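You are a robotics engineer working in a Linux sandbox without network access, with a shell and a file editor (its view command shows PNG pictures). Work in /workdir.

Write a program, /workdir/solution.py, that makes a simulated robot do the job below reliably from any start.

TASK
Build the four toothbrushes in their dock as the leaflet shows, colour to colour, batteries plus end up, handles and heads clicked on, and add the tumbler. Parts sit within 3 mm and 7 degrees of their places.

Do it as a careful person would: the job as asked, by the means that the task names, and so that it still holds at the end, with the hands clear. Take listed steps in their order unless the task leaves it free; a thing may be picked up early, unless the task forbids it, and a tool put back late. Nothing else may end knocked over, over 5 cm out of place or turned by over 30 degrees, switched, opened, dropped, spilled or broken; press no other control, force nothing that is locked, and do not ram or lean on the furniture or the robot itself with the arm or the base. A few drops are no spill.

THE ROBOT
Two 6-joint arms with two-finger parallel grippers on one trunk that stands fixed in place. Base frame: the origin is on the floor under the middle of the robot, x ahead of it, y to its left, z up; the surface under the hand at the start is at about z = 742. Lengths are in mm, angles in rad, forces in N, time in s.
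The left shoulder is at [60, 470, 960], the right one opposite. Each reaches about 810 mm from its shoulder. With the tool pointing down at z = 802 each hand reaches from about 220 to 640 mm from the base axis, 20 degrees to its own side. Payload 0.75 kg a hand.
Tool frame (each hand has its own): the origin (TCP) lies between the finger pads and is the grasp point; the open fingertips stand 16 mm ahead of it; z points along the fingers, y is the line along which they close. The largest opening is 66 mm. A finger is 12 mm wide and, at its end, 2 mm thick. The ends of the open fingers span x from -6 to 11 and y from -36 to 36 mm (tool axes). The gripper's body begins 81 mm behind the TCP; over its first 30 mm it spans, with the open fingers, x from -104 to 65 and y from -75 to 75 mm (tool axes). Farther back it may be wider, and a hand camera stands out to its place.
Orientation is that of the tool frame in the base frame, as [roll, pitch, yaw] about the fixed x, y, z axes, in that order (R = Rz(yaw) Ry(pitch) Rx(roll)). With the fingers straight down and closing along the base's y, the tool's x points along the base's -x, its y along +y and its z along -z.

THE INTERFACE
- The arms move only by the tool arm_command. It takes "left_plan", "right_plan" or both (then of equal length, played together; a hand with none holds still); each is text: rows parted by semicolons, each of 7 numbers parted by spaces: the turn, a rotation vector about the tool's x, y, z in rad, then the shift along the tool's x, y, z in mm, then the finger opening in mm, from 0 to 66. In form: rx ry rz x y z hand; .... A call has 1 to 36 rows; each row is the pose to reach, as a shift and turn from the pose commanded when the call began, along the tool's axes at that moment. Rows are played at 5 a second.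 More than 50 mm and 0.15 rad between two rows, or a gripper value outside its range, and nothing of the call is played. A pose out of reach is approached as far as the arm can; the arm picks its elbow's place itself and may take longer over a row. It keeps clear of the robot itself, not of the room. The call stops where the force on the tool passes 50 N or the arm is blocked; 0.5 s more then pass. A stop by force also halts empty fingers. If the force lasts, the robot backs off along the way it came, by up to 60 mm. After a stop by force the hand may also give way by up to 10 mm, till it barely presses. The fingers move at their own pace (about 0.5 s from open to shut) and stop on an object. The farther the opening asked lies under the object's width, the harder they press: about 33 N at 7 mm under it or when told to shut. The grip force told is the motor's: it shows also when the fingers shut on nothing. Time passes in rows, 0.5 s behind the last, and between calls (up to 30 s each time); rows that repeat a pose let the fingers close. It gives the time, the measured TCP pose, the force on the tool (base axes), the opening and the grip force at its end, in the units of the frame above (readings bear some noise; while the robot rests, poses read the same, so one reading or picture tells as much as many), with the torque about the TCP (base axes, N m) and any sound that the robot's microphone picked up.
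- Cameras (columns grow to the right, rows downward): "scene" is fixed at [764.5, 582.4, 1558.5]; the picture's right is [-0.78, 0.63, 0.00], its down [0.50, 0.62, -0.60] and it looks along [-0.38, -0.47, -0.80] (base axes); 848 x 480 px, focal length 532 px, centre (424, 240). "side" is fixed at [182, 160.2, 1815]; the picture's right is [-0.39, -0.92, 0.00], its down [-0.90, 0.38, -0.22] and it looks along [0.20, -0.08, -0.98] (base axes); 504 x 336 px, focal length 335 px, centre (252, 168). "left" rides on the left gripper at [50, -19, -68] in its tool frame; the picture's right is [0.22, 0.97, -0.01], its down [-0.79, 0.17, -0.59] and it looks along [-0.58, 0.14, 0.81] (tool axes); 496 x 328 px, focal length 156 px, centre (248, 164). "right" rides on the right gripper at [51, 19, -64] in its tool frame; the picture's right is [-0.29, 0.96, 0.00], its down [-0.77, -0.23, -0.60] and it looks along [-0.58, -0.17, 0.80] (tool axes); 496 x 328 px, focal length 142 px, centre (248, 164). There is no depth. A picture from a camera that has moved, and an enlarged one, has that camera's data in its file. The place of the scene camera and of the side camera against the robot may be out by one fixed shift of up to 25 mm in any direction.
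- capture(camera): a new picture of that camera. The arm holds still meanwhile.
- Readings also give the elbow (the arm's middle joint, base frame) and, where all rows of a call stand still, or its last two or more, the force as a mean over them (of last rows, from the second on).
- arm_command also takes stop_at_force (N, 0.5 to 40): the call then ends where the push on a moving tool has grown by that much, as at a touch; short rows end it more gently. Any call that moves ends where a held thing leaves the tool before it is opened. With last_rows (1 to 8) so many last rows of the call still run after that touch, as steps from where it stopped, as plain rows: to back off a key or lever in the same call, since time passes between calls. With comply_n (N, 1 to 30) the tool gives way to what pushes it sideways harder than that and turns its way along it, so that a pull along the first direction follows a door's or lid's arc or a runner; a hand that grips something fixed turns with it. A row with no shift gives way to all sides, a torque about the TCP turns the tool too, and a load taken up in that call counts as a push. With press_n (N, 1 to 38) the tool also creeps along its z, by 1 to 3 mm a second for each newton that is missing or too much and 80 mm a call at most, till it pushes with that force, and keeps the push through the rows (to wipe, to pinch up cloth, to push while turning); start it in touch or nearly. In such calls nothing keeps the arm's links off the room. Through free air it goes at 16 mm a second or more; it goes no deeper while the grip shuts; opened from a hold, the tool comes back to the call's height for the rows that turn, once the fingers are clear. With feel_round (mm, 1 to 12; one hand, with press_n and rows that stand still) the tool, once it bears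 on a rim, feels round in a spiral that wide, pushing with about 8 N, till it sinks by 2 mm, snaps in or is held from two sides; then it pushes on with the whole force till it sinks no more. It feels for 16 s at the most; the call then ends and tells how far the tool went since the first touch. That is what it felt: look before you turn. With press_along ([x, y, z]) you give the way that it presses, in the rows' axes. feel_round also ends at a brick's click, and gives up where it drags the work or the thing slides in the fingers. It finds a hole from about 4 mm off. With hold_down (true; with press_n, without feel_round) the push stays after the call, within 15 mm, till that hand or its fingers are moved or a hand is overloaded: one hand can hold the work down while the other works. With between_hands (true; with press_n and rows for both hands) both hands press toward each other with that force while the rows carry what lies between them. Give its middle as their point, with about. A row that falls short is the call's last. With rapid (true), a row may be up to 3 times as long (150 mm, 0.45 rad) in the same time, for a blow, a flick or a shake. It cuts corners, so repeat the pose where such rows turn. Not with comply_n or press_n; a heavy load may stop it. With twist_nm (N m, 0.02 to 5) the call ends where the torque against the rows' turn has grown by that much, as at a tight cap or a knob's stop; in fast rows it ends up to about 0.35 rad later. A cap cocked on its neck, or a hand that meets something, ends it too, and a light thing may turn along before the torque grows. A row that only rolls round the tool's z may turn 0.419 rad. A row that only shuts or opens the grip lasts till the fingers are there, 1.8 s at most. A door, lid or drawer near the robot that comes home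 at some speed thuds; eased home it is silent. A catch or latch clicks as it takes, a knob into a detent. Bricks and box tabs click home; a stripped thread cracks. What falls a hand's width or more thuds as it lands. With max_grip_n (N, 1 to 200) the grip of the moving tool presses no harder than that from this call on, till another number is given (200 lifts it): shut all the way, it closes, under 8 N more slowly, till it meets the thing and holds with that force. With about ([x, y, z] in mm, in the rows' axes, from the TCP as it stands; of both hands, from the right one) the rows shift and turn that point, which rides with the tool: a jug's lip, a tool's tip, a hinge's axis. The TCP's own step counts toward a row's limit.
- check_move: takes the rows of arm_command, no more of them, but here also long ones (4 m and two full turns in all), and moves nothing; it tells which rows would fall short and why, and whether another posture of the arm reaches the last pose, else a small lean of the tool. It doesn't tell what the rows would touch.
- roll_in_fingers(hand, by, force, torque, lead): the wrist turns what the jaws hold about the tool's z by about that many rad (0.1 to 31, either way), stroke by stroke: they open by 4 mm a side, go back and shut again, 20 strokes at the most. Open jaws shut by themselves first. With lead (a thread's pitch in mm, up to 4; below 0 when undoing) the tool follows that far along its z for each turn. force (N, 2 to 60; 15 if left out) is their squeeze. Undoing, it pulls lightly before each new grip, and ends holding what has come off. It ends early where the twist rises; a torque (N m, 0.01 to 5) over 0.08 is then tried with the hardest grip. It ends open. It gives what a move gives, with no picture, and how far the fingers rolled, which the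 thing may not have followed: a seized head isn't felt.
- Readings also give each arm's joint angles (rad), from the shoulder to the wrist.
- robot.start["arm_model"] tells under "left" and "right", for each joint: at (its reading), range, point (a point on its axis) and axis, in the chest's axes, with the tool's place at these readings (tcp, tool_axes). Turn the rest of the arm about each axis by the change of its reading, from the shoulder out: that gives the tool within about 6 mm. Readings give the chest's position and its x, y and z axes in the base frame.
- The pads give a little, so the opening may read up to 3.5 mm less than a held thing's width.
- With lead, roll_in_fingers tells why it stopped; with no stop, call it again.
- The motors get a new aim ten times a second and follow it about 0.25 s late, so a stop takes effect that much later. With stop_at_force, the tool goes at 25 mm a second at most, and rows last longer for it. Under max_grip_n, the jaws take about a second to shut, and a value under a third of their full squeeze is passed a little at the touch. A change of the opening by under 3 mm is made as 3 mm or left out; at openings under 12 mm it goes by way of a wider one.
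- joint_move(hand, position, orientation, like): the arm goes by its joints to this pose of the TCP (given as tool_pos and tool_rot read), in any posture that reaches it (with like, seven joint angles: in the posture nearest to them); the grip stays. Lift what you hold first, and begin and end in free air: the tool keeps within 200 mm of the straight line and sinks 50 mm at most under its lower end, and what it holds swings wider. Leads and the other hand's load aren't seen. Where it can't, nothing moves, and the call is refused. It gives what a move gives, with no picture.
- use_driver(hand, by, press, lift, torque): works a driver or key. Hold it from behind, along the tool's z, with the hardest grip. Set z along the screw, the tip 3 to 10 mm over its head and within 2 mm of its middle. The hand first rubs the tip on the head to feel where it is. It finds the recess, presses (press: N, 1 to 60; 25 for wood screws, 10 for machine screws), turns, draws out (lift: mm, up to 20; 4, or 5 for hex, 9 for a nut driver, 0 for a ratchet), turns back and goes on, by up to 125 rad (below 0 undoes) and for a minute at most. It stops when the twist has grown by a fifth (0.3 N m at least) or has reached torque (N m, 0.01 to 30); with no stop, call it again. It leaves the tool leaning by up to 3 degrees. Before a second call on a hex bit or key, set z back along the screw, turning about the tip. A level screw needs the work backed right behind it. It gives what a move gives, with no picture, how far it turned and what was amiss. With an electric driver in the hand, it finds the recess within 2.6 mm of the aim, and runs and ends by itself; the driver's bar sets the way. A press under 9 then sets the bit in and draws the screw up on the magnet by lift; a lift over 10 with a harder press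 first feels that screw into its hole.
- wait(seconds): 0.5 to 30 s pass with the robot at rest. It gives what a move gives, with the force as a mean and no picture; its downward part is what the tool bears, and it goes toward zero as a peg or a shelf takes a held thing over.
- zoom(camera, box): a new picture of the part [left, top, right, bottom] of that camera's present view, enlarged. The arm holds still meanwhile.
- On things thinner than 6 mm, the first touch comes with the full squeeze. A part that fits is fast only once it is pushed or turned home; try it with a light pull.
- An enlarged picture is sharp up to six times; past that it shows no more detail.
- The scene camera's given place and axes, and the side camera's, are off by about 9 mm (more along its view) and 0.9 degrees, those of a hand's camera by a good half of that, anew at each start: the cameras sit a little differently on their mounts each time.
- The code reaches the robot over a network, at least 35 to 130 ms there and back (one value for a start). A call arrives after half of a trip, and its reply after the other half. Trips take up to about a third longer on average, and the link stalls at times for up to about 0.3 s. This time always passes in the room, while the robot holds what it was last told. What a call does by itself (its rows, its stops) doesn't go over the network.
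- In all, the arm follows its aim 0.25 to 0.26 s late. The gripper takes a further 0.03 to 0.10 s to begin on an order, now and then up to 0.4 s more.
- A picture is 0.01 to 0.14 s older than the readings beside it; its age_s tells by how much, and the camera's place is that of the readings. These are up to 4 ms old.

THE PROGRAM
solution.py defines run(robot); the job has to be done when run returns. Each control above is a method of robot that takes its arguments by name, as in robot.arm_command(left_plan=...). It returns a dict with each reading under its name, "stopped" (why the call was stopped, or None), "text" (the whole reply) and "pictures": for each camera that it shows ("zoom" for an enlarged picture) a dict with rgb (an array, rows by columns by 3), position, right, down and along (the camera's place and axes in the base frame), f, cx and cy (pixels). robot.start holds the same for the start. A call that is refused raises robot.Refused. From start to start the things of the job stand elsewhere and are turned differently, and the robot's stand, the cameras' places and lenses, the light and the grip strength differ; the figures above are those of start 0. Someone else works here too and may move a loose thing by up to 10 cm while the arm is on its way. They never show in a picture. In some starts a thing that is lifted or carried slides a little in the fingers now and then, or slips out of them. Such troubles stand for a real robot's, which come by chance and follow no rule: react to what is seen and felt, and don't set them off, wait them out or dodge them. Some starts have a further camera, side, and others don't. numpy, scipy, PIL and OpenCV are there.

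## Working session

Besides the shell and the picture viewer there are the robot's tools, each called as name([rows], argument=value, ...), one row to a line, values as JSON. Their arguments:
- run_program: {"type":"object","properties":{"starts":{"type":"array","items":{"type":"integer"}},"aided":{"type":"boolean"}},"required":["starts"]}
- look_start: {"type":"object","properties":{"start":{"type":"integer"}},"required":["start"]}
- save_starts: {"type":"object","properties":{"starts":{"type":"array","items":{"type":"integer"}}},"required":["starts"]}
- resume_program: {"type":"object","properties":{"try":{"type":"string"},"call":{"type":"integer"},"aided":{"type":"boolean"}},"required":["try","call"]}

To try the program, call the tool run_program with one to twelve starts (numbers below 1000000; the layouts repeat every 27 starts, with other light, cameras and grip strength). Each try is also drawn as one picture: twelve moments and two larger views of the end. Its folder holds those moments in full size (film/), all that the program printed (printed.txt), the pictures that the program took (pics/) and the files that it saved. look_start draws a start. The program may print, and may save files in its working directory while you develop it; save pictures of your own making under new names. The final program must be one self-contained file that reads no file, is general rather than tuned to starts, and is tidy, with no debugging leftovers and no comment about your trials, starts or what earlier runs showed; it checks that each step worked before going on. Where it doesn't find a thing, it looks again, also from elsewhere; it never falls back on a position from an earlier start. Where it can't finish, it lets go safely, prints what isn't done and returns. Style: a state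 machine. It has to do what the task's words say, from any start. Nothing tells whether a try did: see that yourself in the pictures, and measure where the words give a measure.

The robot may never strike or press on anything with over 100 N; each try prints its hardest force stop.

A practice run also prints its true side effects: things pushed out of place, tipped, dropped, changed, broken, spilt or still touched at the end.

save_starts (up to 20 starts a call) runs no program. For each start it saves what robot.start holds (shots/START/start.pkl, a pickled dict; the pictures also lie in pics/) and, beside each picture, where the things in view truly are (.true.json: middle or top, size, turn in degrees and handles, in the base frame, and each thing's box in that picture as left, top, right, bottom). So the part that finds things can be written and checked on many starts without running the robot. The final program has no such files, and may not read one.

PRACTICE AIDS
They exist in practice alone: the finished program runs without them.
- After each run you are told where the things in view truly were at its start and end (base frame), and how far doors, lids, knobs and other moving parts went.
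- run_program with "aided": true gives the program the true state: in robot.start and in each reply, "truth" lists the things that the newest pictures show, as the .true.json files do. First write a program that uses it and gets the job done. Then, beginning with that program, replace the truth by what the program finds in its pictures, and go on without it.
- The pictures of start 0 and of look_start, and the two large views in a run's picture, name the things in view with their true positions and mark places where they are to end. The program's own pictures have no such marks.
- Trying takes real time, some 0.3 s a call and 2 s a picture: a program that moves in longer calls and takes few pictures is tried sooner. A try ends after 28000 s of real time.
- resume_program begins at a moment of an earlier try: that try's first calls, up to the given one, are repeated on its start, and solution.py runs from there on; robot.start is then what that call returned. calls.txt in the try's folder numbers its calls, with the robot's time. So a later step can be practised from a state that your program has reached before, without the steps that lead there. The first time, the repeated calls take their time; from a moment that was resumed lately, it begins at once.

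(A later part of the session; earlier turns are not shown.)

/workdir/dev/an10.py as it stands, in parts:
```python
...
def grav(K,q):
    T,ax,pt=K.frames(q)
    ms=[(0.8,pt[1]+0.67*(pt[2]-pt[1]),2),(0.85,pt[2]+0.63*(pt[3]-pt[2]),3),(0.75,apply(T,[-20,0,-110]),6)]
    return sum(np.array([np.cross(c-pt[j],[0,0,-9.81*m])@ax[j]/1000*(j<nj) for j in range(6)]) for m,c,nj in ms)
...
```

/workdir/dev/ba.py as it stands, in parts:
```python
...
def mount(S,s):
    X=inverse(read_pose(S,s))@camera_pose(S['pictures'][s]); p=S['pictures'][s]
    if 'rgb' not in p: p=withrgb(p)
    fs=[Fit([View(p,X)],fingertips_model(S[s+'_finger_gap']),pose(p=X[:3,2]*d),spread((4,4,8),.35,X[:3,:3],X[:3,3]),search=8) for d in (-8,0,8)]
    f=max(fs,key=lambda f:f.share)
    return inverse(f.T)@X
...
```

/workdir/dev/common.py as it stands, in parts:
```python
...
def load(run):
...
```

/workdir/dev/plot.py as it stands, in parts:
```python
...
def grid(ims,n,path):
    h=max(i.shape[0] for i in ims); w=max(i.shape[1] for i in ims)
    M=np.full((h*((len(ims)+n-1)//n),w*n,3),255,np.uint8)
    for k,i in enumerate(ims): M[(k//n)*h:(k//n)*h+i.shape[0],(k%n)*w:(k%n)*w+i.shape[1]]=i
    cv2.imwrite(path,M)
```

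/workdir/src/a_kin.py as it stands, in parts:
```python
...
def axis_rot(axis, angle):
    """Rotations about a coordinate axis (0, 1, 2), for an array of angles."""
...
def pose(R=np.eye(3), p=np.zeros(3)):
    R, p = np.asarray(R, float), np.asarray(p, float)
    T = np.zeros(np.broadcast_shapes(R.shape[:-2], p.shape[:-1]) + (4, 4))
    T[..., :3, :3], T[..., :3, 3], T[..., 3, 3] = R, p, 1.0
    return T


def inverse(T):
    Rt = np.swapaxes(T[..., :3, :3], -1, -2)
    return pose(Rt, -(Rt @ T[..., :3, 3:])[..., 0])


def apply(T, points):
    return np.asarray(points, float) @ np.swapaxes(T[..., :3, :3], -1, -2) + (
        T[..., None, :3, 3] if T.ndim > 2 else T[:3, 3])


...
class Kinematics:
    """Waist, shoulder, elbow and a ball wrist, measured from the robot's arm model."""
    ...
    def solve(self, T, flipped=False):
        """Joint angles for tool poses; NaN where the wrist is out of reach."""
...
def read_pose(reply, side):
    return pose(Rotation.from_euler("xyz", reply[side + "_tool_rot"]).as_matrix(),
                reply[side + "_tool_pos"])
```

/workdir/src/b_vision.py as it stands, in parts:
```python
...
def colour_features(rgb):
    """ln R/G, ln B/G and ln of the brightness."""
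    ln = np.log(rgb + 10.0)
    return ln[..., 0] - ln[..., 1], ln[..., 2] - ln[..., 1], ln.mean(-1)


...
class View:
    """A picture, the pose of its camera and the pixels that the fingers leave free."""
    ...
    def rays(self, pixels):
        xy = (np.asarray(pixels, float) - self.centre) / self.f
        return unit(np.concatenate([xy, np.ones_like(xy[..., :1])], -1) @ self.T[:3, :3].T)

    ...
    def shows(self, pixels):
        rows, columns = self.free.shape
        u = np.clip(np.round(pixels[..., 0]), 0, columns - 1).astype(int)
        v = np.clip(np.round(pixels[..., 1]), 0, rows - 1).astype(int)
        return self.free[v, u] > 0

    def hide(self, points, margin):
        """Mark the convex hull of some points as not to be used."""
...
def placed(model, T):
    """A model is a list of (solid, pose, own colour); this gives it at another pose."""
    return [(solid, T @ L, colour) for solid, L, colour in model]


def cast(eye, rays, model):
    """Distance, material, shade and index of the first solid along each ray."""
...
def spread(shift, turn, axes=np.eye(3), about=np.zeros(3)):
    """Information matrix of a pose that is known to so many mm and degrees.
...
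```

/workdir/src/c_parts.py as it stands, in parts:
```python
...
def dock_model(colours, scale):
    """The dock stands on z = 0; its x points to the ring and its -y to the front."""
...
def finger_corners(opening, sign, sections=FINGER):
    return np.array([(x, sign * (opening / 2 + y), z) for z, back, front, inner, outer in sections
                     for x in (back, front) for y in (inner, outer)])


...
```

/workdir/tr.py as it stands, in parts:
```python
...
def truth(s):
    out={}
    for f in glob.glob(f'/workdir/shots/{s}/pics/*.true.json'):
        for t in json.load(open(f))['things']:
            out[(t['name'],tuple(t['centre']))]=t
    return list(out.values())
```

```bash
cd /workdir && cat dev/logger.py dev/exp_base.py dev/exp2.py dev/ba.py dev/common.py dev/plot.py tr.py
```

```text
import pickle, time, os, traceback
class Logged:
    def __init__(self, robot):
        self._r=robot; self.start=robot.start; self.Refused=robot.Refused; self.log=[('start',{},self._strip(robot.start,0))]; self.n=0
    def _strip(self,r,n):
        d={a:b for a,b in r.items() if a!='pictures'}
        d['pictures']={}
        for c,p in r.get('pictures',{}).items():
            d['pictures'][c]={a:b for a,b in p.items() if a!='rgb'}
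        return d
    def __getattr__(self,name):
        def f(**k):
            try: r=getattr(self._r,name)(**k)
            except self.Refused as e:
                print('REFUSED',name,str(k)[:200],e); raise
            self.n+=1
            self.log.append((name,k,self._strip(r,self.n)))
            return r
        return f
    def note(self,name,**k): self.log.append(('note:'+name,k,{}))
    def save(self): pickle.dump(self.log,open('log.pkl','wb'))

class Arm0:
    def __init__(s,robot,side):
        s.robot=robot; s.side=side; s.K=Kinematics(robot.start['arm_model'][side],robot.start['chest position']); s.open=66; s.r=robot.start
    def jm(s,T):
        s.r=s.robot.joint_move(hand=s.side,position=[float(v) for v in T[:3,3]],orientation=[float(v) for v in Rotation.from_matrix(T[:3,:3]).as_euler('xyz')]); s.C=T
        s.robot.note('cmd',side=s.side,C=s.C)
    def play(s,Ts,**k):
        for i in range(0,len(Ts),36):
            rows=[]
            for T in Ts[i:i+36]:
                D=inverse(s.C)@T
                rows.append('%.6f %.6f %.6f %.3f %.3f %.3f %.1f'%(*log_rot(D[:3,:3]),*D[:3,3],s.open))
            s.r=s.robot.arm_command(**{s.side+'_plan':'; '.join(rows)},**k); s.C=T
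            if s.r['stopped']: print('stopped',s.r['stopped'])
            s.robot.note('cmd',side=s.side,C=s.C)
    def jpath(s,q1,v=45,w=0.14):
        q0=s.K.solve(s.C); n=1
        while True:
            t=np.linspace(0,1,n+1); t=0.5*t+0.5*(3*t**2-2*t**3)
            Ts=s.K.forward(q0+(q1-q0)*t[:,None])
            g=np.array([gap_between(a,b) for a,b in zip(Ts,Ts[1:])])
            if g[:,0].max()<v and g[:,1].max()<w: return Ts[1:]
            n+=1
    def line(s,T,v=30,**k):
        d,a=gap_between(s.C,T); n=int(max(d/v,a/0.12))+1
        s.play([between(s.C,T,(i+1)/n) for i in range(n)],**k)
BODY=np.array([[0,0,16],[0,36,16],[0,-36,16],[65,30,-66],[65,-30,-66],[-104,25,-92],[-104,-25,-92],[20,75,-81],[20,-75,-81],[-30,75,-81],[-30,-75,-81],[-115,0,-120],[0,0,-200]])
def run(robot):
    robot=Logged(robot)
    try: main(robot)
    except Exception: traceback.print_exc()
    robot.save()
def main(robot):
    rng=np.random.default_rng(1)
    truth=robot.start['truth']
    dock=[t for t in truth if 'dock' in t['name']][0]; z0=dock['foot_top_z'][0]
    arms={s:Arm0(robot,s) for s in ('left','right')}
    park={s:a.K.forward([0.0,-0.3,1.7,0,1.7,0]) for s,a in arms.items()}
    sc=robot.start['pictures']['scene']; CS=pose(np.c_[sc['right'],sc['down'],sc['along']],sc['position'])
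    def zoom(cam,C,P,k):
        p=robot.start['pictures'][cam]; d=apply(inverse(C),P); u=p['cx']+p['f']*d[0]/d[2]; v=p['cy']+p['f']*d[1]/d[2]
        w,h=p['cx']/k,p['cy']/k; u=np.clip(u,w,2*p['cx']-w); v=np.clip(v,h,2*p['cy']-h)
        robot.zoom(camera=cam,box=[int(u-w),int(v-h),int(u+w),int(v+h)])
    for t in truth:
        robot.note('scenepart',t=t); zoom('scene',CS,t['centre'],6 if 'dock' not in t['name'] else 3.5)
    for s,a in arms.items(): a.jm(park[s])
    for s,a in arms.items():
        p=robot.start['pictures'][s]; X=inverse(read_pose(robot.start,s))@pose(np.c_[p['right'],p['down'],p['along']],p['position'])
        def safe(Ts):
            P=apply(Ts,BODY)
            return P[...,2].min()>z0+120 and (P[...,0]-0.4*(P[...,2]-z0)).max()<530 and P[...,0].min()>150
        a.play(a.jpath(np.array([0.5,0.1,1.5,0,1.5,0.5])))
        if (s=='left')==(CS[1,3]>0):
          for ax,sg in ((0,1),(0,-1),(1,1),(1,-1)):
            P=np.array([400,250*np.sign(CS[1,3]),1000]); d=unit(CS[:3,3]-P)*sg; best=None
            for ang in np.arange(0,6.28,0.1):
                z=exp_rot(d*ang)@unit(np.cross(d,UP)); R=np.c_[d,np.cross(z,d),z] if ax==0 else np.c_[np.cross(d,z),d,z]
                T=pose(R,P+60*z); q=a.K.solve(T)
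                if a.K.slack(q)>0.1 and q[4]>0.3 and abs(q[3])<2 and safe(a.jpath(q)) and (best is None or z[2]<best[0]): best=(z[2],q)
            if best is None: continue
            a.open=30; a.play(a.jpath(best[1])); robot.note('grip',side=s,ax=ax,sg=sg); zoom('scene',CS,P-40*a.C[:3,2],1.9)
        for t in truth:
            if 'dock' in t['name'] or (t['centre'][1]>0)!=(s=='left'): continue
            c=np.array(t['centre']); n=0
            q=rng.uniform([-0.6,-0.5,0.5,-1.2,0.35,-2.8],[1.4,1.15,2.5,1.2,1.9,2.8],(60000,6)); T=a.K.forward(q); Cm=T@X
            d=apply(inverse(Cm),c[None])[:,0]
            ok=(d[:,2]>90)&(d[:,2]<200)&(abs(d[:,0]/d[:,2])<0.4)&(d[:,1]/d[:,2]<-0.3)&(d[:,1]/d[:,2]>-0.7)
            for i in np.where(ok)[0]:
                if not safe(T[i]): continue
                path=a.jpath(q[i])
                if not safe(path) or (n and len(path)>22): continue
                a.open=66; a.play(path); n+=1
                robot.note('handpart',t=t,side=s); zoom(s,read_pose(a.r,s)@X,c,3)
                if n==4: break
        a.play(a.jpath(np.r_[a.K.solve(a.C)[0],0.0,1.4,0,1.5,a.K.solve(a.C)[5]/2]))
        a.play(a.jpath(a.K.solve(pose(axis_rot(1,np.pi),[350,380*(1 if s=='left' else -1),z0+150]))))
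        for o in (66,45,25,12,0):
            a.open=o; a.play([a.C]*3); robot.note('fingers',side=s); robot.capture(camera=s); robot.zoom(camera=s,box=[130,90,366,246])
        a.jm(park[s])
from common import *
import c_parts
from c_parts import *
def mount(S,s):
    X=inverse(read_pose(S,s))@camera_pose(S['pictures'][s]); p=S['pictures'][s]
    if 'rgb' not in p: p=withrgb(p)
    fs=[Fit([View(p,X)],fingertips_model(S[s+'_finger_gap']),pose(p=X[:3,2]*d),spread((4,4,8),.35,X[:3,:3],X[:3,3]),search=8) for d in (-8,0,8)]
    f=max(fs,key=lambda f:f.share)
    return inverse(f.T)@X
def handview(p,T,X,gap):
    v=View(withrgb(p),T@X)
    for sg in (-1,1): v.hide(apply(T,finger_corners(gap,sg)),3)
    return v
def ba_step(fits,lathes,extra=None,n_extra=0,damp=4.,minshare=.5):
    """lathes: {profile name: owners}; fits: list of (fit, model, scale)"""
    off={}; n=0
    for k in lathes: off[k]=n; n+=2*len(PROFILES[k])
    N=n+n_extra; H=np.eye(N)*damp; b=np.zeros(N); rs=[]
    for f,model,sc in fits:
        if f.share<minshare: continue
        A=np.zeros((6+N,6+N)); y=np.zeros(6+N); A[:6,:6]=f.prior; y[:6]=f.prior@twist_between(f.T,f.guess)
        for e,(tg,q) in zip(f.edges,f.matches):
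            r,J=e.residuals(f.T,tg); w=q/(1+(r/1.)**2/2)**2; B=np.zeros((len(r),N)); rs.append(r[q>.1])
            for k,owners in lathes.items():
                for o in owners:
                    m=np.flatnonzero(e.owner==o); L=model[o][1]; P=apply(inverse(L),e.points[m]); Jl=J[m,:3]@L[:3,:3]
                    jr=(Jl[:,:2]*unit(P[:,:2])).sum(1)*sc; jz=Jl[:,2]*sc; i=np.floor(e.label[m]).astype(int); u=e.label[m]-i
                    B[m,off[k]+2*i]+=jr*(1-u); B[m,off[k]+2*i+1]+=jz*(1-u)
                    j=np.minimum(i+1,len(PROFILES[k])-1); B[m,off[k]+2*j]+=jr*u; B[m,off[k]+2*j+1]+=jz*u
            if extra: B[:,n:]=extra(e,J)*sc
            J=np.c_[J,B]; A+=J.T@(w[:,None]*J); y+=J.T@(w*r)
        Ai=np.linalg.inv(A[:6,:6]); H+=A[6:,6:]-A[6:,:6]@Ai@A[:6,6:]; b+=y[6:]-A[6:,:6]@Ai@y[:6]
    print('share',np.percentile([f.share for f,_,_ in fits],[5,25,50,75]),'mad',np.median(abs(np.concatenate(rs))))
    return H,b,off,n
def tie(H,b,terms,val=0,w=1e6):
    v=np.zeros(len(b))
    for i,c in terms: v[i]=c
    H+=w*np.outer(v,v); b+=w*v*val
def update(d,off):
    for k,o in off.items():
        PROFILES[k]=[(round(float(p[0]+d[o+2*i]),2) if p[0] else 0,round(float(p[1]+d[o+2*i+1]),2),*p[2:]) for i,p in enumerate(PROFILES[k])]
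import sys,glob,pickle,json,os
sys.path.insert(0,'/workdir/src'); sys.path.insert(0,'/workdir')
import numpy as np, cv2
np.set_printoptions(precision=2,suppress=True,linewidth=200)
from plot import *
def load(run):
    d=glob.glob(f'/workdir/runs/{run}')[0]
    log=pickle.load(open(d+'/log.pkl','rb'))
    files=sorted([f for f in glob.glob(d+'/pics/*.png') if not os.path.basename(f).startswith('000_')],key=lambda f:int(os.path.basename(f).split('_')[0]))
    i=0
    for n,k,r in log:
        for c,p in r.get('pictures',{}).items():
            if n=='start': p['file']=f'{d}/pics/000_{c}.png'
            elif 'saved' in p: p['file']=d+'/'+p['saved']
            else:
                p['file']=files[i] if i<len(files) else None; i+=1
    return log
def withrgb(p):
    return dict(p,rgb=cv2.imread(p['file'])[:,:,::-1].copy())
def draw_fit(fit,up=1,k=0):
    e=fit.edges[k]; im=np.clip(e.view.rgb[:,:,::-1],0,255).astype('u1').copy()
    im[e.view.free==0]=im[e.view.free==0]//2+np.array([60,0,0],'u1')
    im=cv2.resize(im,None,fx=up,fy=up,interpolation=cv2.INTER_CUBIC)
    P=e.view.project(e.points@fit.T[:3,:3].T+fit.T[:3,3])
    for p,g in zip(P,fit.inliers()[k]): cv2.circle(im,tuple(int(x) for x in np.round(((p+.5)*up-.5)*16)),16,(0,255,255) if g else (0,0,255),-1,cv2.LINE_AA,4)
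    cv2.putText(im,'%.2f %d'%(fit.share,fit.count),(5,15),0,.5,(255,255,255))
    return im
import numpy as np, cv2
COL=[(200,60,0),(0,0,220),(0,150,0),(160,0,160),(0,140,200),(90,90,90),(0,0,0),(200,200,0)]
def panel(series,title='',w=400,h=260,line=True,xl=None,yl=None):
    im=np.full((h,w,3),255,np.uint8)
    X=np.concatenate([np.asarray(s[0],float) for s in series]);Y=np.concatenate([np.asarray(s[1],float) for s in series])
    x0,x1=xl or (np.nanmin(X),np.nanmax(X)+1e-9);y0,y1=yl or (np.nanmin(Y),np.nanmax(Y)+1e-9)
    fx=lambda x:(40+(np.asarray(x)-x0)/(x1-x0)*(w-50)); fy=lambda y:(h-20-(np.asarray(y)-y0)/(y1-y0)*(h-40))
    def ticks(a,b):
        st=10**np.floor(np.log10((b-a)/2)); st*= 5 if (b-a)/st>15 else 2 if (b-a)/st>7 else 1
        return np.arange(np.ceil(a/st)*st,b,st)
    for t in ticks(x0,x1): cv2.line(im,(int(fx(t)),20),(int(fx(t)),h-20),(225,)*3); cv2.putText(im,'%g'%round(t,6),(int(fx(t))-10,h-6),0,.35,(0,0,0))
    for t in ticks(y0,y1): cv2.line(im,(40,int(fy(t))),(w-10,int(fy(t))),(225,)*3); cv2.putText(im,'%g'%round(t,6),(2,int(fy(t))+4),0,.35,(0,0,0))
    for i,(x,y) in enumerate(series):
        P=np.c_[fx(x),fy(y)]; P=P[np.isfinite(P).all(1)].round().astype(np.int32)
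        if line: cv2.polylines(im,[P],False,COL[i%8],1,cv2.LINE_AA)
        for p in P: cv2.circle(im,tuple(map(int,p)),2 if len(P)<400 else 1,COL[i%8],-1)
    cv2.putText(im,title,(45,14),0,.45,(0,0,0))
    return im
def grid(ims,n,path):
    h=max(i.shape[0] for i in ims); w=max(i.shape[1] for i in ims)
    M=np.full((h*((len(ims)+n-1)//n),w*n,3),255,np.uint8)
    for k,i in enumerate(ims): M[(k//n)*h:(k//n)*h+i.shape[0],(k%n)*w:(k%n)*w+i.shape[1]]=i
    cv2.imwrite(path,M)
import json,glob
def truth(s):
    out={}
    for f in glob.glob(f'/workdir/shots/{s}/pics/*.true.json'):
        for t in json.load(open(f))['things']:
            out[(t['name'],tuple(t['centre']))]=t
    return list(out.values())
```

View /workdir/start0/pics/000_scene.png

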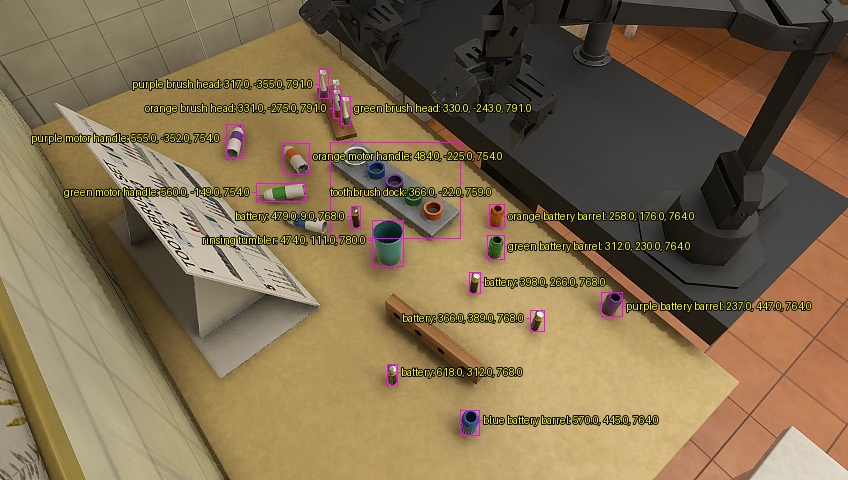

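```bash
cd /workdir && cat dev/an12.py dev/an10.py dev/exp1.py dev/an14.py; python -c "
from tr import truth
for t in truth(0): print(t)
" | cut -c1-330; ls runs/005_start2 runs/005_start2/film; ls v
```

```text
from an10 import *
from scipy.optimize import least_squares
SIG={'off':np.array([.03,.03,.03,.06,.06,.06]),'base':np.array([8,8,8,.01,.01,.001]),'tool':np.array([1,1,1,.007,.007,.007]),'dock':np.array([.003,.005]),'grav':np.full(6,.02),'lag':np.full(6,.005),'gsign':np.full(6,.005),'len':np.full(2,2.),'gain':np.full(6,.01),'f':np.array([.01])}
def tw(v): return pose(exp_rot(v[3:]),v[:3])
def fit(run,s,names,show=False):
    S,D,sc,L,X=out[run]; K=Kinematics(S['arm_model'][s],S['chest position']); L=[l for l in L if l['side']==s and l['share']>.75]
    q=np.array([K.solve(l['T']) for l in L]); g=np.array([grav(K,a) for a in q]); lag=q-np.array([K.solve(l['C']) for l in L]); rel=np.array([l['rel'] for l in L])
    W=np.array([np.linalg.cholesky(np.linalg.inv(4*np.linalg.inv(l['info'])+np.linalg.inv(spread(.4,.1,about=l['rel'][:3,3])))).T*(.4 if l['small'] else 1) for l in L])
    sig=np.concatenate([SIG[n] for n in names]); u0,f0=K.upper,K.fore
    def unpack(x):
        P={n:np.zeros_like(SIG[n]) for n in SIG}; i=0
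        for n in names: P[n]=x[i:i+len(SIG[n])]*SIG[n]; i+=len(SIG[n])
        return P
    def res(x):
        P=unpack(x); K.upper,K.fore=u0+P['len'][0],f0+P['len'][1]
        T=tw(P['base'])@K.forward(q*(1+P['gain'])+P['off']+P['grav']*g/[1,10,4,.5,.5,.1]+P['gsign']*np.tanh(g/[1,1,1,.05,.05,.02])+P['lag']*np.clip((lag-[0,.018,.008,0,0,0])/[.002,.01,.008,.004,.004,.004],-1,1))@tw(P['tool'])
        r=rel@X[s]; r[:,:3,3]*=1+P['dock'][0]; r=r@inverse(X[s])
        E=inverse(D@pose(axis_rot(2,P['dock'][1])))@T@inverse(r)
        return np.c_[E[:,:3,3],log_rot(E[:,:3,:3])]
    o=least_squares(lambda x:np.r_[(W@res(x)[...,None]).ravel(),x],np.zeros(len(sig)),loss='soft_l1',f_scale=2)
    r=res(o.x)
    if show:
        P=unpack(o.x); print(run,s,'rms',np.sqrt((r**2).mean(0))*[1,1,1,57,57,57],'pred',np.median([np.sqrt(np.diag(np.linalg.inv(l['info']))) for l in L],0)*[1,1,1,57,57,57]); print('   ',' '.join(n+str(np.round(P[n]*np.where(SIG[n]<.5,1000,1),1)) for n in names[2:]))
    return o.cost
base=['off','base','tool','dock']
for names in [base]+[base+[k] for k in ('grav','lag','gsign','len','gain')]:
    print(names[4:],' '.join('%.0f'%fit(run,s,names) for run in out for s in ('left','right')))
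for run in out:
    for s in ('left','right'): fit(run,s,base+['grav','lag','len'],True)
from ba import *
out=pickle.load(open('kin.pkl','rb')); ims=[]
def grav(K,q):
    T,ax,pt=K.frames(q)
    ms=[(0.8,pt[1]+0.67*(pt[2]-pt[1]),2),(0.85,pt[2]+0.63*(pt[3]-pt[2]),3),(0.75,apply(T,[-20,0,-110]),6)]
    return sum(np.array([np.cross(c-pt[j],[0,0,-9.81*m])@ax[j]/1000*(j<nj) for j in range(6)]) for m,c,nj in ms)
if __name__=='__main__':
  for run,(S,D,sc,L,X) in out.items():
    R={}
    for s in ('left','right'):
        K=Kinematics(S['arm_model'][s],S['chest position']); rows=[]
        for l in L:
            if l['side']==s and l['share']>.7:
                q=K.solve(l['T']); tw=np.r_[(D@l['rel'])[:3,3]-l['T'][:3,3],log_rot((D@l['rel'])[:3,:3]@l['T'][:3,:3].T)]
                rows.append(np.r_[1000*(K.solve(D@l['rel'])-q),grav(K,q),q,tw[:3],tw[3:]*57.3,l['small']])
        R[s]=np.array(rows); print(run,s,R[s][:,18:24].mean(0),R[s][:,18:24].std(0))
    ims+=[panel([(R[s][:,6+j] if j else R[s][:,12],R[s][:,j]) for s in R],f'{run} j{j} true-read vs g',w=300,h=230,line=False) for j in range(6)]
    if run=='004_start0': last=[panel([(np.arange(int(R[s][:,24].sum())),R[s][R[s][:,24]>0,j]) for s in R],f'small moves j{j}',w=300,h=230) for j in range(6)]
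  grid(ims+last,6,'../v/a.png')

class Arm0:
    def __init__(s,robot,side):
        s.robot=robot; s.side=side; s.K=Kinematics(robot.start['arm_model'][side],robot.start['chest position']); s.open=66; s.r=robot.start
    def jm(s,T):
        s.r=s.robot.joint_move(hand=s.side,position=[float(v) for v in T[:3,3]],orientation=[float(v) for v in Rotation.from_matrix(T[:3,:3]).as_euler('xyz')]); s.C=T
        s.robot.note('cmd',side=s.side,C=s.C)
    def play(s,Ts,**k):
        for i in range(0,len(Ts),36):
            rows=[]
            for T in Ts[i:i+36]:
                D=inverse(s.C)@T
                rows.append('%.6f %.6f %.6f %.3f %.3f %.3f %.1f'%(*log_rot(D[:3,:3]),*D[:3,3],s.open))
            s.r=s.robot.arm_command(**{s.side+'_plan':'; '.join(rows)},**k); s.C=T
            if s.r['stopped']: print('stopped',s.r['stopped'])
            s.robot.note('cmd',side=s.side,C=s.C)
    def jpath(s,q1,v=45,w=0.14):
        q0=s.K.solve(s.C); n=1
        while True:
            t=np.linspace(0,1,n+1); t=0.5*t+0.5*(3*t**2-2*t**3)
            Ts=s.K.forward(q0+(q1-q0)*t[:,None])
            g=np.array([gap_between(a,b) for a,b in zip(Ts,Ts[1:])])
            if g[:,0].max()<v and g[:,1].max()<w: return Ts[1:]
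            n+=1
    def line(s,T,v=30,**k):
        d,a=gap_between(s.C,T); n=int(max(d/v,a/0.12))+1
        s.play([between(s.C,T,(i+1)/n) for i in range(n)],**k)
BODY=np.array([[0,0,16],[0,36,16],[0,-36,16],[65,30,-66],[65,-30,-66],[-104,25,-92],[-104,-25,-92],[20,75,-81],[20,-75,-81],[-30,75,-81],[-30,-75,-81],[-115,0,-120],[0,0,-200]])
def run(robot):
    robot=Logged(robot)
    try: main(robot)
    except Exception: traceback.print_exc()
    robot.save()
def main(robot):
    rng=np.random.default_rng(1)
    dock=[t for t in robot.start['truth'] if 'dock' in t['name']][0]; z0=dock['foot_top_z'][0]
    arms={s:Arm0(robot,s) for s in ('left','right')}
    park={s:a.K.forward([0.0,-0.3,1.7,0,1.7,0]) for s,a in arms.items()}
    for s,a in arms.items(): a.jm(park[s])
    for c in robot.start['pictures']: robot.capture(camera=c)
    for s,a in arms.items():
        p=robot.start['pictures'][s]; X=inverse(read_pose(robot.start,s))@pose(np.c_[p['right'],p['down'],p['along']],p['position'])
        def safe(Ts):
            P=apply(Ts,BODY)
            return P[...,2].min()>z0+125 and (P[...,0]-0.4*(P[...,2]-z0)).max()<500 and P[...,0].min()>150
        a.play(a.jpath(np.array([0.7,0.1,1.5,0,1.5,0.5])))
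        n=0
        while n<36:
            q=rng.uniform([0.3,-0.3,0.5,-1.2,0.35,-2.8],[1.4,1.15,2.3,1.2,1.9,2.8])
            T=a.K.forward(q); Cm=T@X
            d=apply(inverse(Cm),dock['centre'])
            if not(120<d[2]<300 and abs(d[0]/d[2])<0.5 and -0.7<d[1]/d[2]<-0.1 and safe(T)): continue
            path=a.jpath(q)
            if not safe(path) or len(path)>21: continue
            a.open=[66,40,26,14][n%4]
            a.play(path); n+=1
            robot.zoom(camera=s,box=[100,0,396,196])
            if n%12==0:
                for j in range(6):
                    for sg in (1,-1):
                        q2=q.copy(); q2[j]+=sg*0.05
                        a.play([a.K.forward(q2)]*3+[a.K.forward((q+q2)/2),T]); robot.zoom(camera=s,box=[100,0,396,196])
        a.play(a.jpath(np.r_[a.K.solve(a.C)[0],0.0,1.4,0,1.5,a.K.solve(a.C)[5]/2]))
        a.jm(park[s])
from an3 import *
from ba import *
from tr import truth
ims=[]
for s in range(14):
    S=pickle.load(open(f'/workdir/shots/{s}/start.pkl','rb')); p=dict(S['pictures']['side'],file=f'/workdir/shots/{s}/pics/000_side.png'); z=truth(s)[0]['foot_top_z'][0]
    ims.append(rectify(p,np.array([0,0,z]),np.array([0,-1.,0]),np.array([1.,0,0]),(-650,650),(50,1150),3.7,100,2))
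grid(ims,5,'../v/a.png')
for run in ('004_start0','004_start6'):
    log=load(run); S=log[0][2]; X={s:mount(S,s) for s in ('left','right')}
    t=S['truth'][0]; D=pose(axis_rot(2,np.radians(t['yaw'])),[*t['centre'][:2],t['foot_top_z'][0]]); sc=t['size'][0]/300; m=dock_model((0,1,2,3),sc); L={'left':[],'right':[]}
    for i,(n,k,r) in enumerate(log):
        if n=='zoom' and i%3==0:
            s=k['camera']; r0=log[i-2][2]; T=read_pose(r0,s); v=handview(r['pictures']['zoom'],T,X[s],r0[s+'_finger_gap'])
            f=Fit([v],m,D,spread(10,4,about=apply(inverse(D),T[:3,3])),search=35)
            px=np.stack(np.meshgrid(np.arange(0,496,4),np.arange(0,328,4)),-1).reshape(-1,2); px=px[v.shows(px)]; _,mat,sh,_=cast(v.eye,v.rays(px),placed(m,f.T)); F=np.array(colour_features(v.rgb[px[:,1],px[:,0]])).T
            L[s].append([np.median(F[mat==c],0) if (mat==c).any() else [np.nan]*3 for c in (0,1,2,3,WHITE,GREY,UNKNOWN)])
    for s in L: print(run,s,np.nanmedian(L[s],0).ravel(),'std grey',np.nanstd(L[s],0)[5])
{'name': 'toothbrush dock', 'centre': [366.0, -22.0, 759.0], 'size': [297.0, 87.0, 35.0], 'yaw': -81.0, 'tilt': 0, 'foot_top_z': [742.0, 777.0], 'box': [56, 34, 212, 95]}
{'name': 'orange battery barrel', 'centre': [258.0, 176.0, 764.0], 'size': [27.0, 27.0, 45.0], 'yaw': 24.0, 'tilt': 0, 'foot_top_z': [742.0, 787.0], 'box': [233, 17, 248, 39]}
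{'name': 'battery', 'centre': [618.0, 312.0, 768.0], 'size': [14.0, 14.0, 52.0], 'yaw': -140.0, 'tilt': 0, 'foot_top_z': [742.0, 793.0], 'box': [258, 179, 263, 193]}
{'name': 'green battery barrel', 'centre': [312.0, 230.0, 764.0], 'size': [27.0, 27.0, 45.0], 'yaw': -35.0, 'tilt': 0, 'foot_top_z': [742.0, 787.0], 'box': [255, 62, 269, 77]}
{'name': 'battery', 'centre': [366.0, 389.0, 768.0], 'size': [14.0, 14.0, 52.0], 'yaw': 170.0, 'tilt': 0, 'foot_top_z': [742.0, 793.0], 'box': [314, 107, 328, 119]}
{'name': 'purple battery barrel', 'centre': [237.0, 447.0, 764.0], 'size': [27.0, 27.0, 45.0], 'yaw': 21.0, 'tilt': 0, 'foot_top_z': [742.0, 787.0], 'box': [364, 45, 393, 62]}
{'name': 'battery', 'centre': [479.0, 9.0, 768.0], 'size': [14.0, 14.0, 52.0], 'yaw': -65.0, 'tilt': 0, 'foot_top_z': [742.0, 793.0], 'box': [148, 117, 164, 130]}
{'name': 'blue battery barrel', 'centre': [570.0, 445.0, 764.0], 'size': [27.0, 27.0, 45.0], 'yaw': 138.0, 'tilt': 0, 'foot_top_z': [742.0, 787.0], 'box': [300, 174, 311, 189]}
{'name': 'battery', 'centre': [398.0, 266.0, 768.0], 'size': [14.0, 14.0, 52.0], 'yaw': 128.0, 'tilt': 0, 'foot_top_z': [742.0, 793.0], 'box': [263, 109, 270, 121]}
{'name': 'rinsing tumbler', 'centre': [474.0, 111.0, 780.0], 'size': [55.0, 54.0, 77.0], 'yaw': 51.0, 'tilt': 0, 'foot_top_z': [742.0, 819.0], 'box': [180, 118, 210, 139]}
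{'name': 'orange motor handle', 'centre': [484.0, -225.0, 754.0], 'size': [27.0, 27.0, 98.0], 'yaw': -170.0, 'tilt': 93, 'foot_top_z': [736.0, 772.0], 'box': [34, 93, 85, 113]}
{'name': 'orange brush head', 'centre': [331.0, -275.0, 791.0], 'size': [14.0, 18.0, 73.0], 'yaw': -109.0, 'tilt': 0, 'foot_top_z': [754.0, 827.0]}
{'name': 'green motor handle', 'centre': [560.0, -149.0, 754.0], 'size': [27.0, 27.0, 98.0], 'yaw': -104.0, 'tilt': 93, 'foot_top_z': [736.0, 772.0], 'box': [94, 120, 112, 149]}
{'name': 'green brush head', 'centre': [330.0, -243.0, 791.0], 'size': [14.0, 18.0, 73.0], 'yaw': -104.0, 'tilt': 0, 'foot_top_z': [754.0, 827.0], 'box': [0, 7, 16, 19]}
{'name': 'purple motor handle', 'centre': [555.0, -352.0, 754.0], 'size': [27.0, 27.0, 98.0], 'yaw': 158.0, 'tilt': 93, 'foot_top_z': [736.0, 772.0], 'box': [0, 106, 43, 136]}
{'name': 'purple brush head', 'centre': [317.0, -355.0, 791.0], 'size': [14.0, 18.0, 73.0], 'yaw': -110.0, 'tilt': 0, 'foot_top_z': [754.0, 827.0]}
runs/005_start2:
calls.txt
film
film.png
log.pkl
pics
printed.txt
solution.py

runs/005_start2/film:
00_0s.png
01_18s.png
02_32s.png
03_49s.png
04_70s.png
05_89s.png
06_101s.png
07_123s.png
08_146s.png
09_184s.png
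10_209s.png
11_233s.png
a.png
b.png
m0.png
m1.png
m2.png
```

```bash
cd /workdir/dev && cat > an15.py <<'E'
from ba import *
from tr import truth
ims=[]
for s in range(14):
    S=pickle.load(open(f'/workdir/shots/{s}/start.pkl','rb')); t=[t for t in truth(s) if 'dock' in t['name']][0]
    D=pose(axis_rot(2,np.radians(t['yaw'])),[*t['centre'][:2],t['foot_top_z'][0]]); sc=t['size'][0]/300; m=dock_model((0,1,2,3),sc)
    for c in ('left','right','scene'):
        p=S['pictures'][c]; v=View(p)
        fing=[np.nan]*3
        if c!='scene':
            T=read_pose(S,c); X=mount(S,c); v=View(p,T@X)
            for sg in (-1,1): v.hide(apply(T,finger_corners(66,sg)),0)
            k=cv2.erode(1-v.free,np.ones((9,9)))>0; fing=np.array(colour_features(v.rgb[k].mean(0)))
        f=Fit([v],m,D,spread(10,4,about=apply(inverse(D),v.eye)),search=35)
        px=np.stack(np.meshgrid(np.arange(0,v.free.shape[1]),np.arange(0,v.free.shape[0])),-1).reshape(-1,2); px=px[v.shows(px)]; _,mat,sh,_=cast(v.eye,v.rays(px),placed(m,f.T)); F=np.array(colour_features(v.rgb[px[:,1],px[:,0]])).T
        R=np.array([np.median(F[mat==c],0) if (mat==c).any() else [np.nan]*3 for c in (0,1,2,3,GREY,UNKNOWN)])
        rgb=v.rgb.reshape(-1,3); mn=rgb.min(1); w=np.array(colour_features(rgb[mn>=np.percentile(mn,99)].mean(0)))
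        rel=R[:,:2]-R[4,:2]
        if c=='right' or s<4: print(s,c[:2],'%.2f'%f.share,'grey',R[4],'wp',w,'fing',fing[:2],'hue',np.degrees(np.arctan2(rel[:,1],rel[:,0]))[[0,1,2,3,5]].round(),'chr',np.hypot(*rel.T)[[0,1,2,3,5]])
    if s<12: ims.append(S['pictures']['right' if s%2 else 'left']['rgb'][:,:,::-1])
grid(ims,4,'../v/a.png')
E
python an15.py
```

```text
0 le 0.89 grey [-0.01 -0.11  4.86] wp [ 0.03 -0.15  5.42] fing [ 0.04 -0.18] hue [ -38. -133.   59.  129.  -66.] chr [0.56 0.58 0.52 0.5  0.3 ]
0 ri 0.88 grey [ 0.02 -0.01  4.81] wp [ 0.05 -0.05  5.29] fing [ 0.08 -0.13] hue [ -47. -134.   57.  126.  -70.] chr [0.65 0.58 0.47 0.45 0.34]
0 sc 0.86 grey [ 0.01 -0.05  4.77] wp [ 0.04 -0.08  5.35] fing [nan, nan] hue [ -42. -132.   58.  133.  -65.] chr [0.71 0.72 0.6  0.59 0.3 ]
1 le 0.88 grey [-0.04  0.07  4.54] wp [0.   0.01 5.14] fing [ 0.02 -0.04] hue [ -38. -131.   58.  134.  -77.] chr [0.67 0.67 0.58 0.57 0.26]
1 ri 0.92 grey [0.02 0.07 4.67] wp [0.06 0.02 5.18] fing [ 0.07 -0.04] hue [ -37. -129.   60.  135.  -79.] chr [0.73 0.76 0.56 0.53 0.39]
1 sc 0.93 grey [-0.   -0.01  4.65] wp [ 0.03 -0.06  5.25] fing [nan, nan] hue [ -53. -132.   58.  130.  -72.] chr [0.98 0.86 0.74 0.7  0.13]
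2 le 0.86 grey [-0.03  0.11  4.71] wp [0.02 0.05 5.35] fing [0.04 0.01] hue [ -38. -132.   59.  135.  -57.] chr [0.66 0.64 0.54 0.52 0.32]
2 ri 0.86 grey [-0.05 -0.    4.73] wp [-0.01 -0.06  5.22] fing [ 0.01 -0.09] hue [ -33. -133.   57.  128.  -61.] chr [0.47 0.64 0.55 0.51 0.33]
2 sc 0.70 grey [-0.05 -0.01  4.55] wp [-0.02 -0.06  5.26] fing [nan, nan] hue [ -34. -132.   59.  126.  -53.] chr [0.61 0.55 0.41 0.38 0.16]
3 le 0.90 grey [-0.02 -0.01  4.8 ] wp [ 0.02 -0.05  5.5 ] fing [ 0.06 -0.11] hue [ -47. -135.   57.  126.  -64.] chr [0.66 0.59 0.52 0.53 0.33]
3 ri 0.91 grey [ 0.04 -0.01  4.71] wp [ 0.08 -0.05  5.26] fing [ 0.09 -0.08] hue [ -48. -132.   58.  126.  -61.] chr [0.72 0.64 0.52 0.49 0.3 ]
3 sc 0.87 grey [ 0.05 -0.    4.81] wp [ 0.09 -0.04  5.4 ] fing [nan, nan] hue [ -45. -134.   59.  129.  -36.] chr [0.68 0.63 0.53 0.51 0.12]
4 ri 0.91 grey [ 0.04 -0.11  4.76] wp [ 0.07 -0.16  5.22] fing [ 0.09 -0.23] hue [ -49. -135.   58.  123.  -72.] chr [0.71 0.61 0.5  0.46 0.28]
5 ri 0.88 grey [-0.    0.02  4.58] wp [ 0.03 -0.03  5.15] fing [ 0.05 -0.07] hue [ -41. -133.   58.  126.  -61.] chr [0.59 0.56 0.45 0.42 0.24]
6 ri 0.88 grey [-0.02  0.03  4.98] wp [ 0.01 -0.02  5.37] fing [ 0.02 -0.06] hue [ -37. -133.   58.  127.  -69.] chr [0.55 0.6  0.49 0.48 0.27]
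7 ri 0.88 grey [0.   0.04 4.81] wp [0.04 0.01 5.41] fing [ 0.06 -0.08] hue [ -43. -133.   56.  131.  -73.] chr [0.64 0.7  0.6  0.58 0.27]
8 ri 0.00 grey [ 0.02 -0.    4.54] wp [ 0.04 -0.04  5.18] fing [ 0.07 -0.07] hue [ nan  nan  nan  nan -69.] chr [ nan  nan  nan  nan 0.24]
9 ri 0.93 grey [ 0.01 -0.01  4.57] wp [ 0.04 -0.05  5.16] fing [ 0.06 -0.13] hue [ -49. -135.   56.  124.  -70.] chr [0.73 0.64 0.5  0.47 0.23]
10 ri 0.88 grey [-0.04  0.    4.61] wp [-0.01 -0.05  5.31] fing [ 0.01 -0.06] hue [ -40. -132.   58.  127.  -56.] chr [0.65 0.6  0.51 0.45 0.22]
11 ri 0.86 grey [-0.02 -0.04  4.58] wp [ 0.01 -0.08  5.08] fing [ 0.04 -0.13] hue [ -42. -135.   58.  123.  -75.] chr [0.58 0.55 0.48 0.45 0.34]
12 ri 0.92 grey [ 0.02 -0.06  4.85] wp [ 0.05 -0.1   5.36] fing [ 0.05 -0.14] hue [  nan -134.   57.  126.  -62.] chr [ nan 0.63 0.54 0.5  0.25]
13 ri 0.94 grey [ 0.01 -0.    4.86] wp [ 0.04 -0.04  5.49] fing [ 0.06 -0.1 ] hue [-51.  nan  57. 126. -72.] chr [0.77  nan 0.57 0.54 0.29]
```

View /workdir/v/a.png

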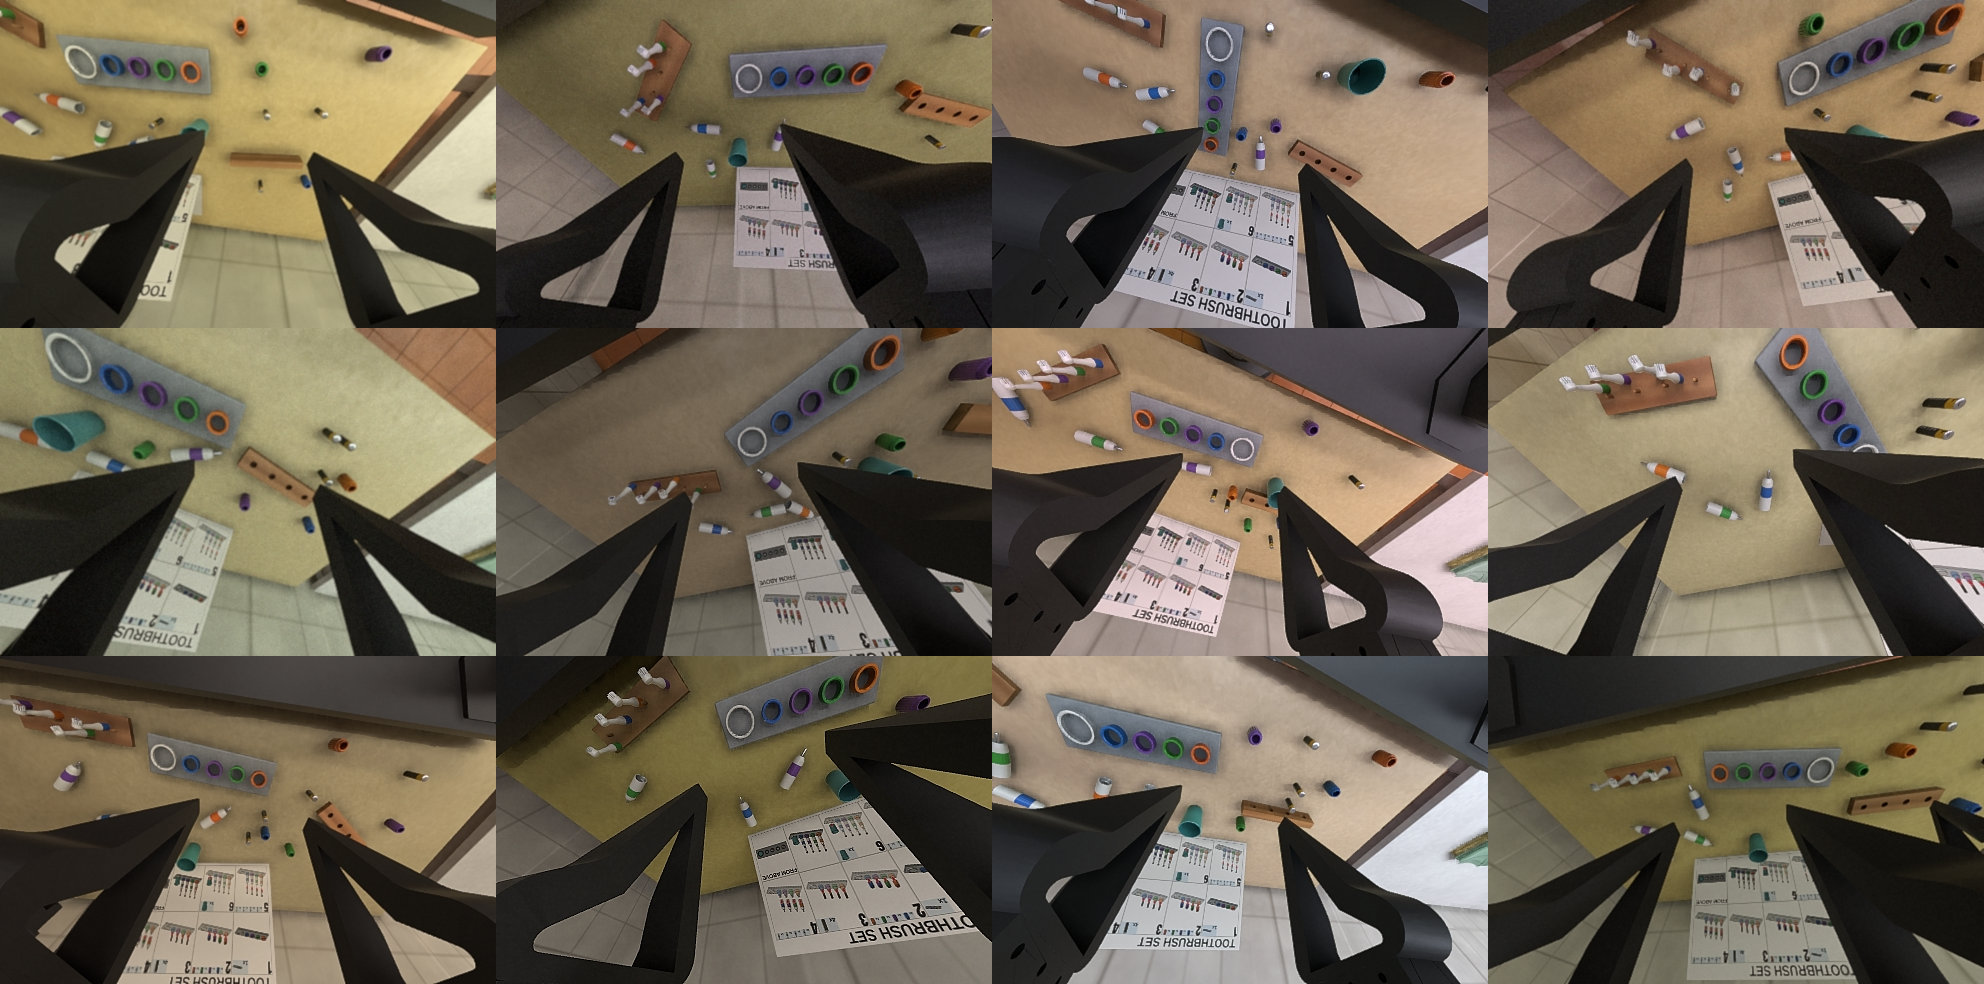

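```bash
cd /workdir/dev && cat > an16.py <<'E'
from an10 import *
ims=[]
for run in ('004_start0','004_start1','004_start6'):
    log=load(run); S=log[0][2]
    for s in ('left','right'):
        K=Kinematics(S['arm_model'][s],S['chest position']); R=[]; prev=None
        for i,(n,k,r) in enumerate(log):
            if n=='note:cmd' and k['side']==s:
                r=log[i-1][2]; q=K.solve(read_pose(r,s)); qj=np.array(r[s+'_joint angles'])[[0,1,3,4,5,6]]; c=K.solve(k['C'])
                if prev is not None and abs(c-prev).max()>.1: R.append(np.r_[q-c,grav(K,q),c-prev,q-qj])
                prev=c
        R=np.array(R); print(run,s,'q-qj',R[:,18:].mean(0)*1e3,R[:,18:].std(0)*1e3)
        o=''
        for j in range(6):
            m=abs(R[:,12+j])>.04; g=R[m,6+j]; d=np.sign(R[m,12+j]); A=np.c_[1+0*g,g,-d,-d*abs(g)]; y=R[m,j]*1e3
            x=np.linalg.solve(A.T@A+np.diag([.1,1e-4,1e-4,1e-3]),A.T@y); o+=f' {x.round(1)} {np.std(y-A@x):.1f} |'
        print(o)
print(K.low,K.high); print(log[-3][2]['text'] if 'text' in log[-3][2] else log[-2][2]['text'])
E
python an16.py
```

```text
004_start0 left q-qj [ 0.01 -0.6   0.97  0.02 -0.92  0.61] [0.61 0.89 1.38 1.32 1.06 1.5 ]
 [0.1 0.  1.8 0. ] 2.3 | [-3.8  3.  11.7  0.4] 3.6 | [ -0.4   2.2  59.5 -13.4] 6.5 | [-2.1  7.6  6.  -5.2] 4.2 | [-0.   8.1  3.2  0.3] 4.9 | [-0.  40.5  4.1 17.1] 4.4 |
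004_start0 right q-qj [-0.15  0.08 -0.09  0.11 -0.12  0.64] [0.68 0.94 1.57 1.42 1.52 1.65]
 [-0.2  0.   1.3  0. ] 2.0 | [3.8 2.1 1.1 2. ] 3.3 | [-3.6  3.7  6.5  0.5] 5.5 | [-0.5  6.3  2.3 10.4] 2.5 | [-2.3 13.1  2.9  3.6] 3.4 | [-0.9  3.2  3.  41.8] 3.4 |
004_start1 left q-qj [ 0.23 -0.28  0.18 -0.22 -0.23  0.79] [0.64 0.85 1.56 1.22 1.54 1.52]
 [0.3 0.  1.9 0. ] 1.6 | [2.1 2.2 6.1 1.2] 1.9 | [2.2 1.9 8.  0.4] 3.6 | [ 0.4 17.5  5.1 -5.5] 3.8 | [-0.9  3.   5.5 -6.7] 3.0 | [-0.6 -2.1  2.9 31.2] 3.9 |
004_start1 right q-qj [ 0.07  0.35 -0.47 -0.31  0.12  1.13] [0.7  1.22 2.02 1.17 1.8  1.27]
 [0.2 0.  1.7 0. ] 2.2 | [1.6 2.3 4.6 1.4] 2.3 | [3.5 1.4 2.4 2.2] 4.0 | [ 0.9  5.8  3.6 15.2] 3.3 | [-1.1  8.1  3.9  0.2] 3.4 | [ 0.4  8.   2.4 29.2] 4.2 |
004_start6 left q-qj [-0.21  0.1  -0.13  0.08 -0.14  0.67] [0.7  0.57 0.98 1.04 1.18 1.27]
 [-0.2  0.   1.7  0. ] 1.9 | [4.6 1.9 1.4 1.6] 2.5 | [4.  0.9 1.  2.1] 3.5 | [ -0.6  29.5   6.6 -26.4] 3.3 | [1.1 1.2 4.9 5.2] 2.9 | [-0.7 11.3  2.6 10.9] 4.2 |
004_start6 right q-qj [ 0.06 -0.22  0.55 -0.15 -0.53  0.9 ] [0.89 0.97 1.58 1.16 1.59 1.28]
 [-0.   0.   1.8  0. ] 1.9 | [-0.7  2.5  3.5  1.6] 2.5 | [-3.   3.3  6.4  0.7] 4.8 | [-0.6  9.7  4.4  6.7] 3.3 | [-1.   2.9  2.  13.9] 4.1 | [  0.3  -7.9   5.5 -36.7] 4.1 |
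[-3.05 -1.82  0.03 -3.05 -1.83 -3.05] [3.05 1.22 3.11 3.05 2.2  3.05]
time: 376.2
left_tool_pos: [335.0, 469.4, 1110.6]
left_tool_rot: [3.138, 0.03, 3.138]
left_ft_force: [3.8, -0.5, 0.6]
left_wrist_torque: [0.02, -0.17, 0.02]
left_finger_gap: 13.9
left_grasp_force: 0.0
left_joint angles: [0.003, -0.286, 0.0, 1.703, -0.003, 1.693, 0.0]
left_elbow: [31.9, 470.0, 1265.1]
right_tool_pos: [335.2, -469.9, 1111.5]
right_tool_rot: [-3.142, 0.026, -3.14]
right_ft_force: [6.0, 1.4, 3.1]
right_wrist_torque: [-0.08, -0.16, 0.02]
right_finger_gap: 13.9
right_grasp_force: 0.0
right_joint angles: [0.002, -0.283, 0.0, 1.698, 0.0, 1.7, 0.0]
right_elbow: [34.0, -469.9, 1265.0]
chest position: [0.0, -0.1, 960.0]
chest axes: [[1.0, 0.0, 0.0], [0.0, 1.0, 0.0], [0.0, 0.0, 1.0]]
```

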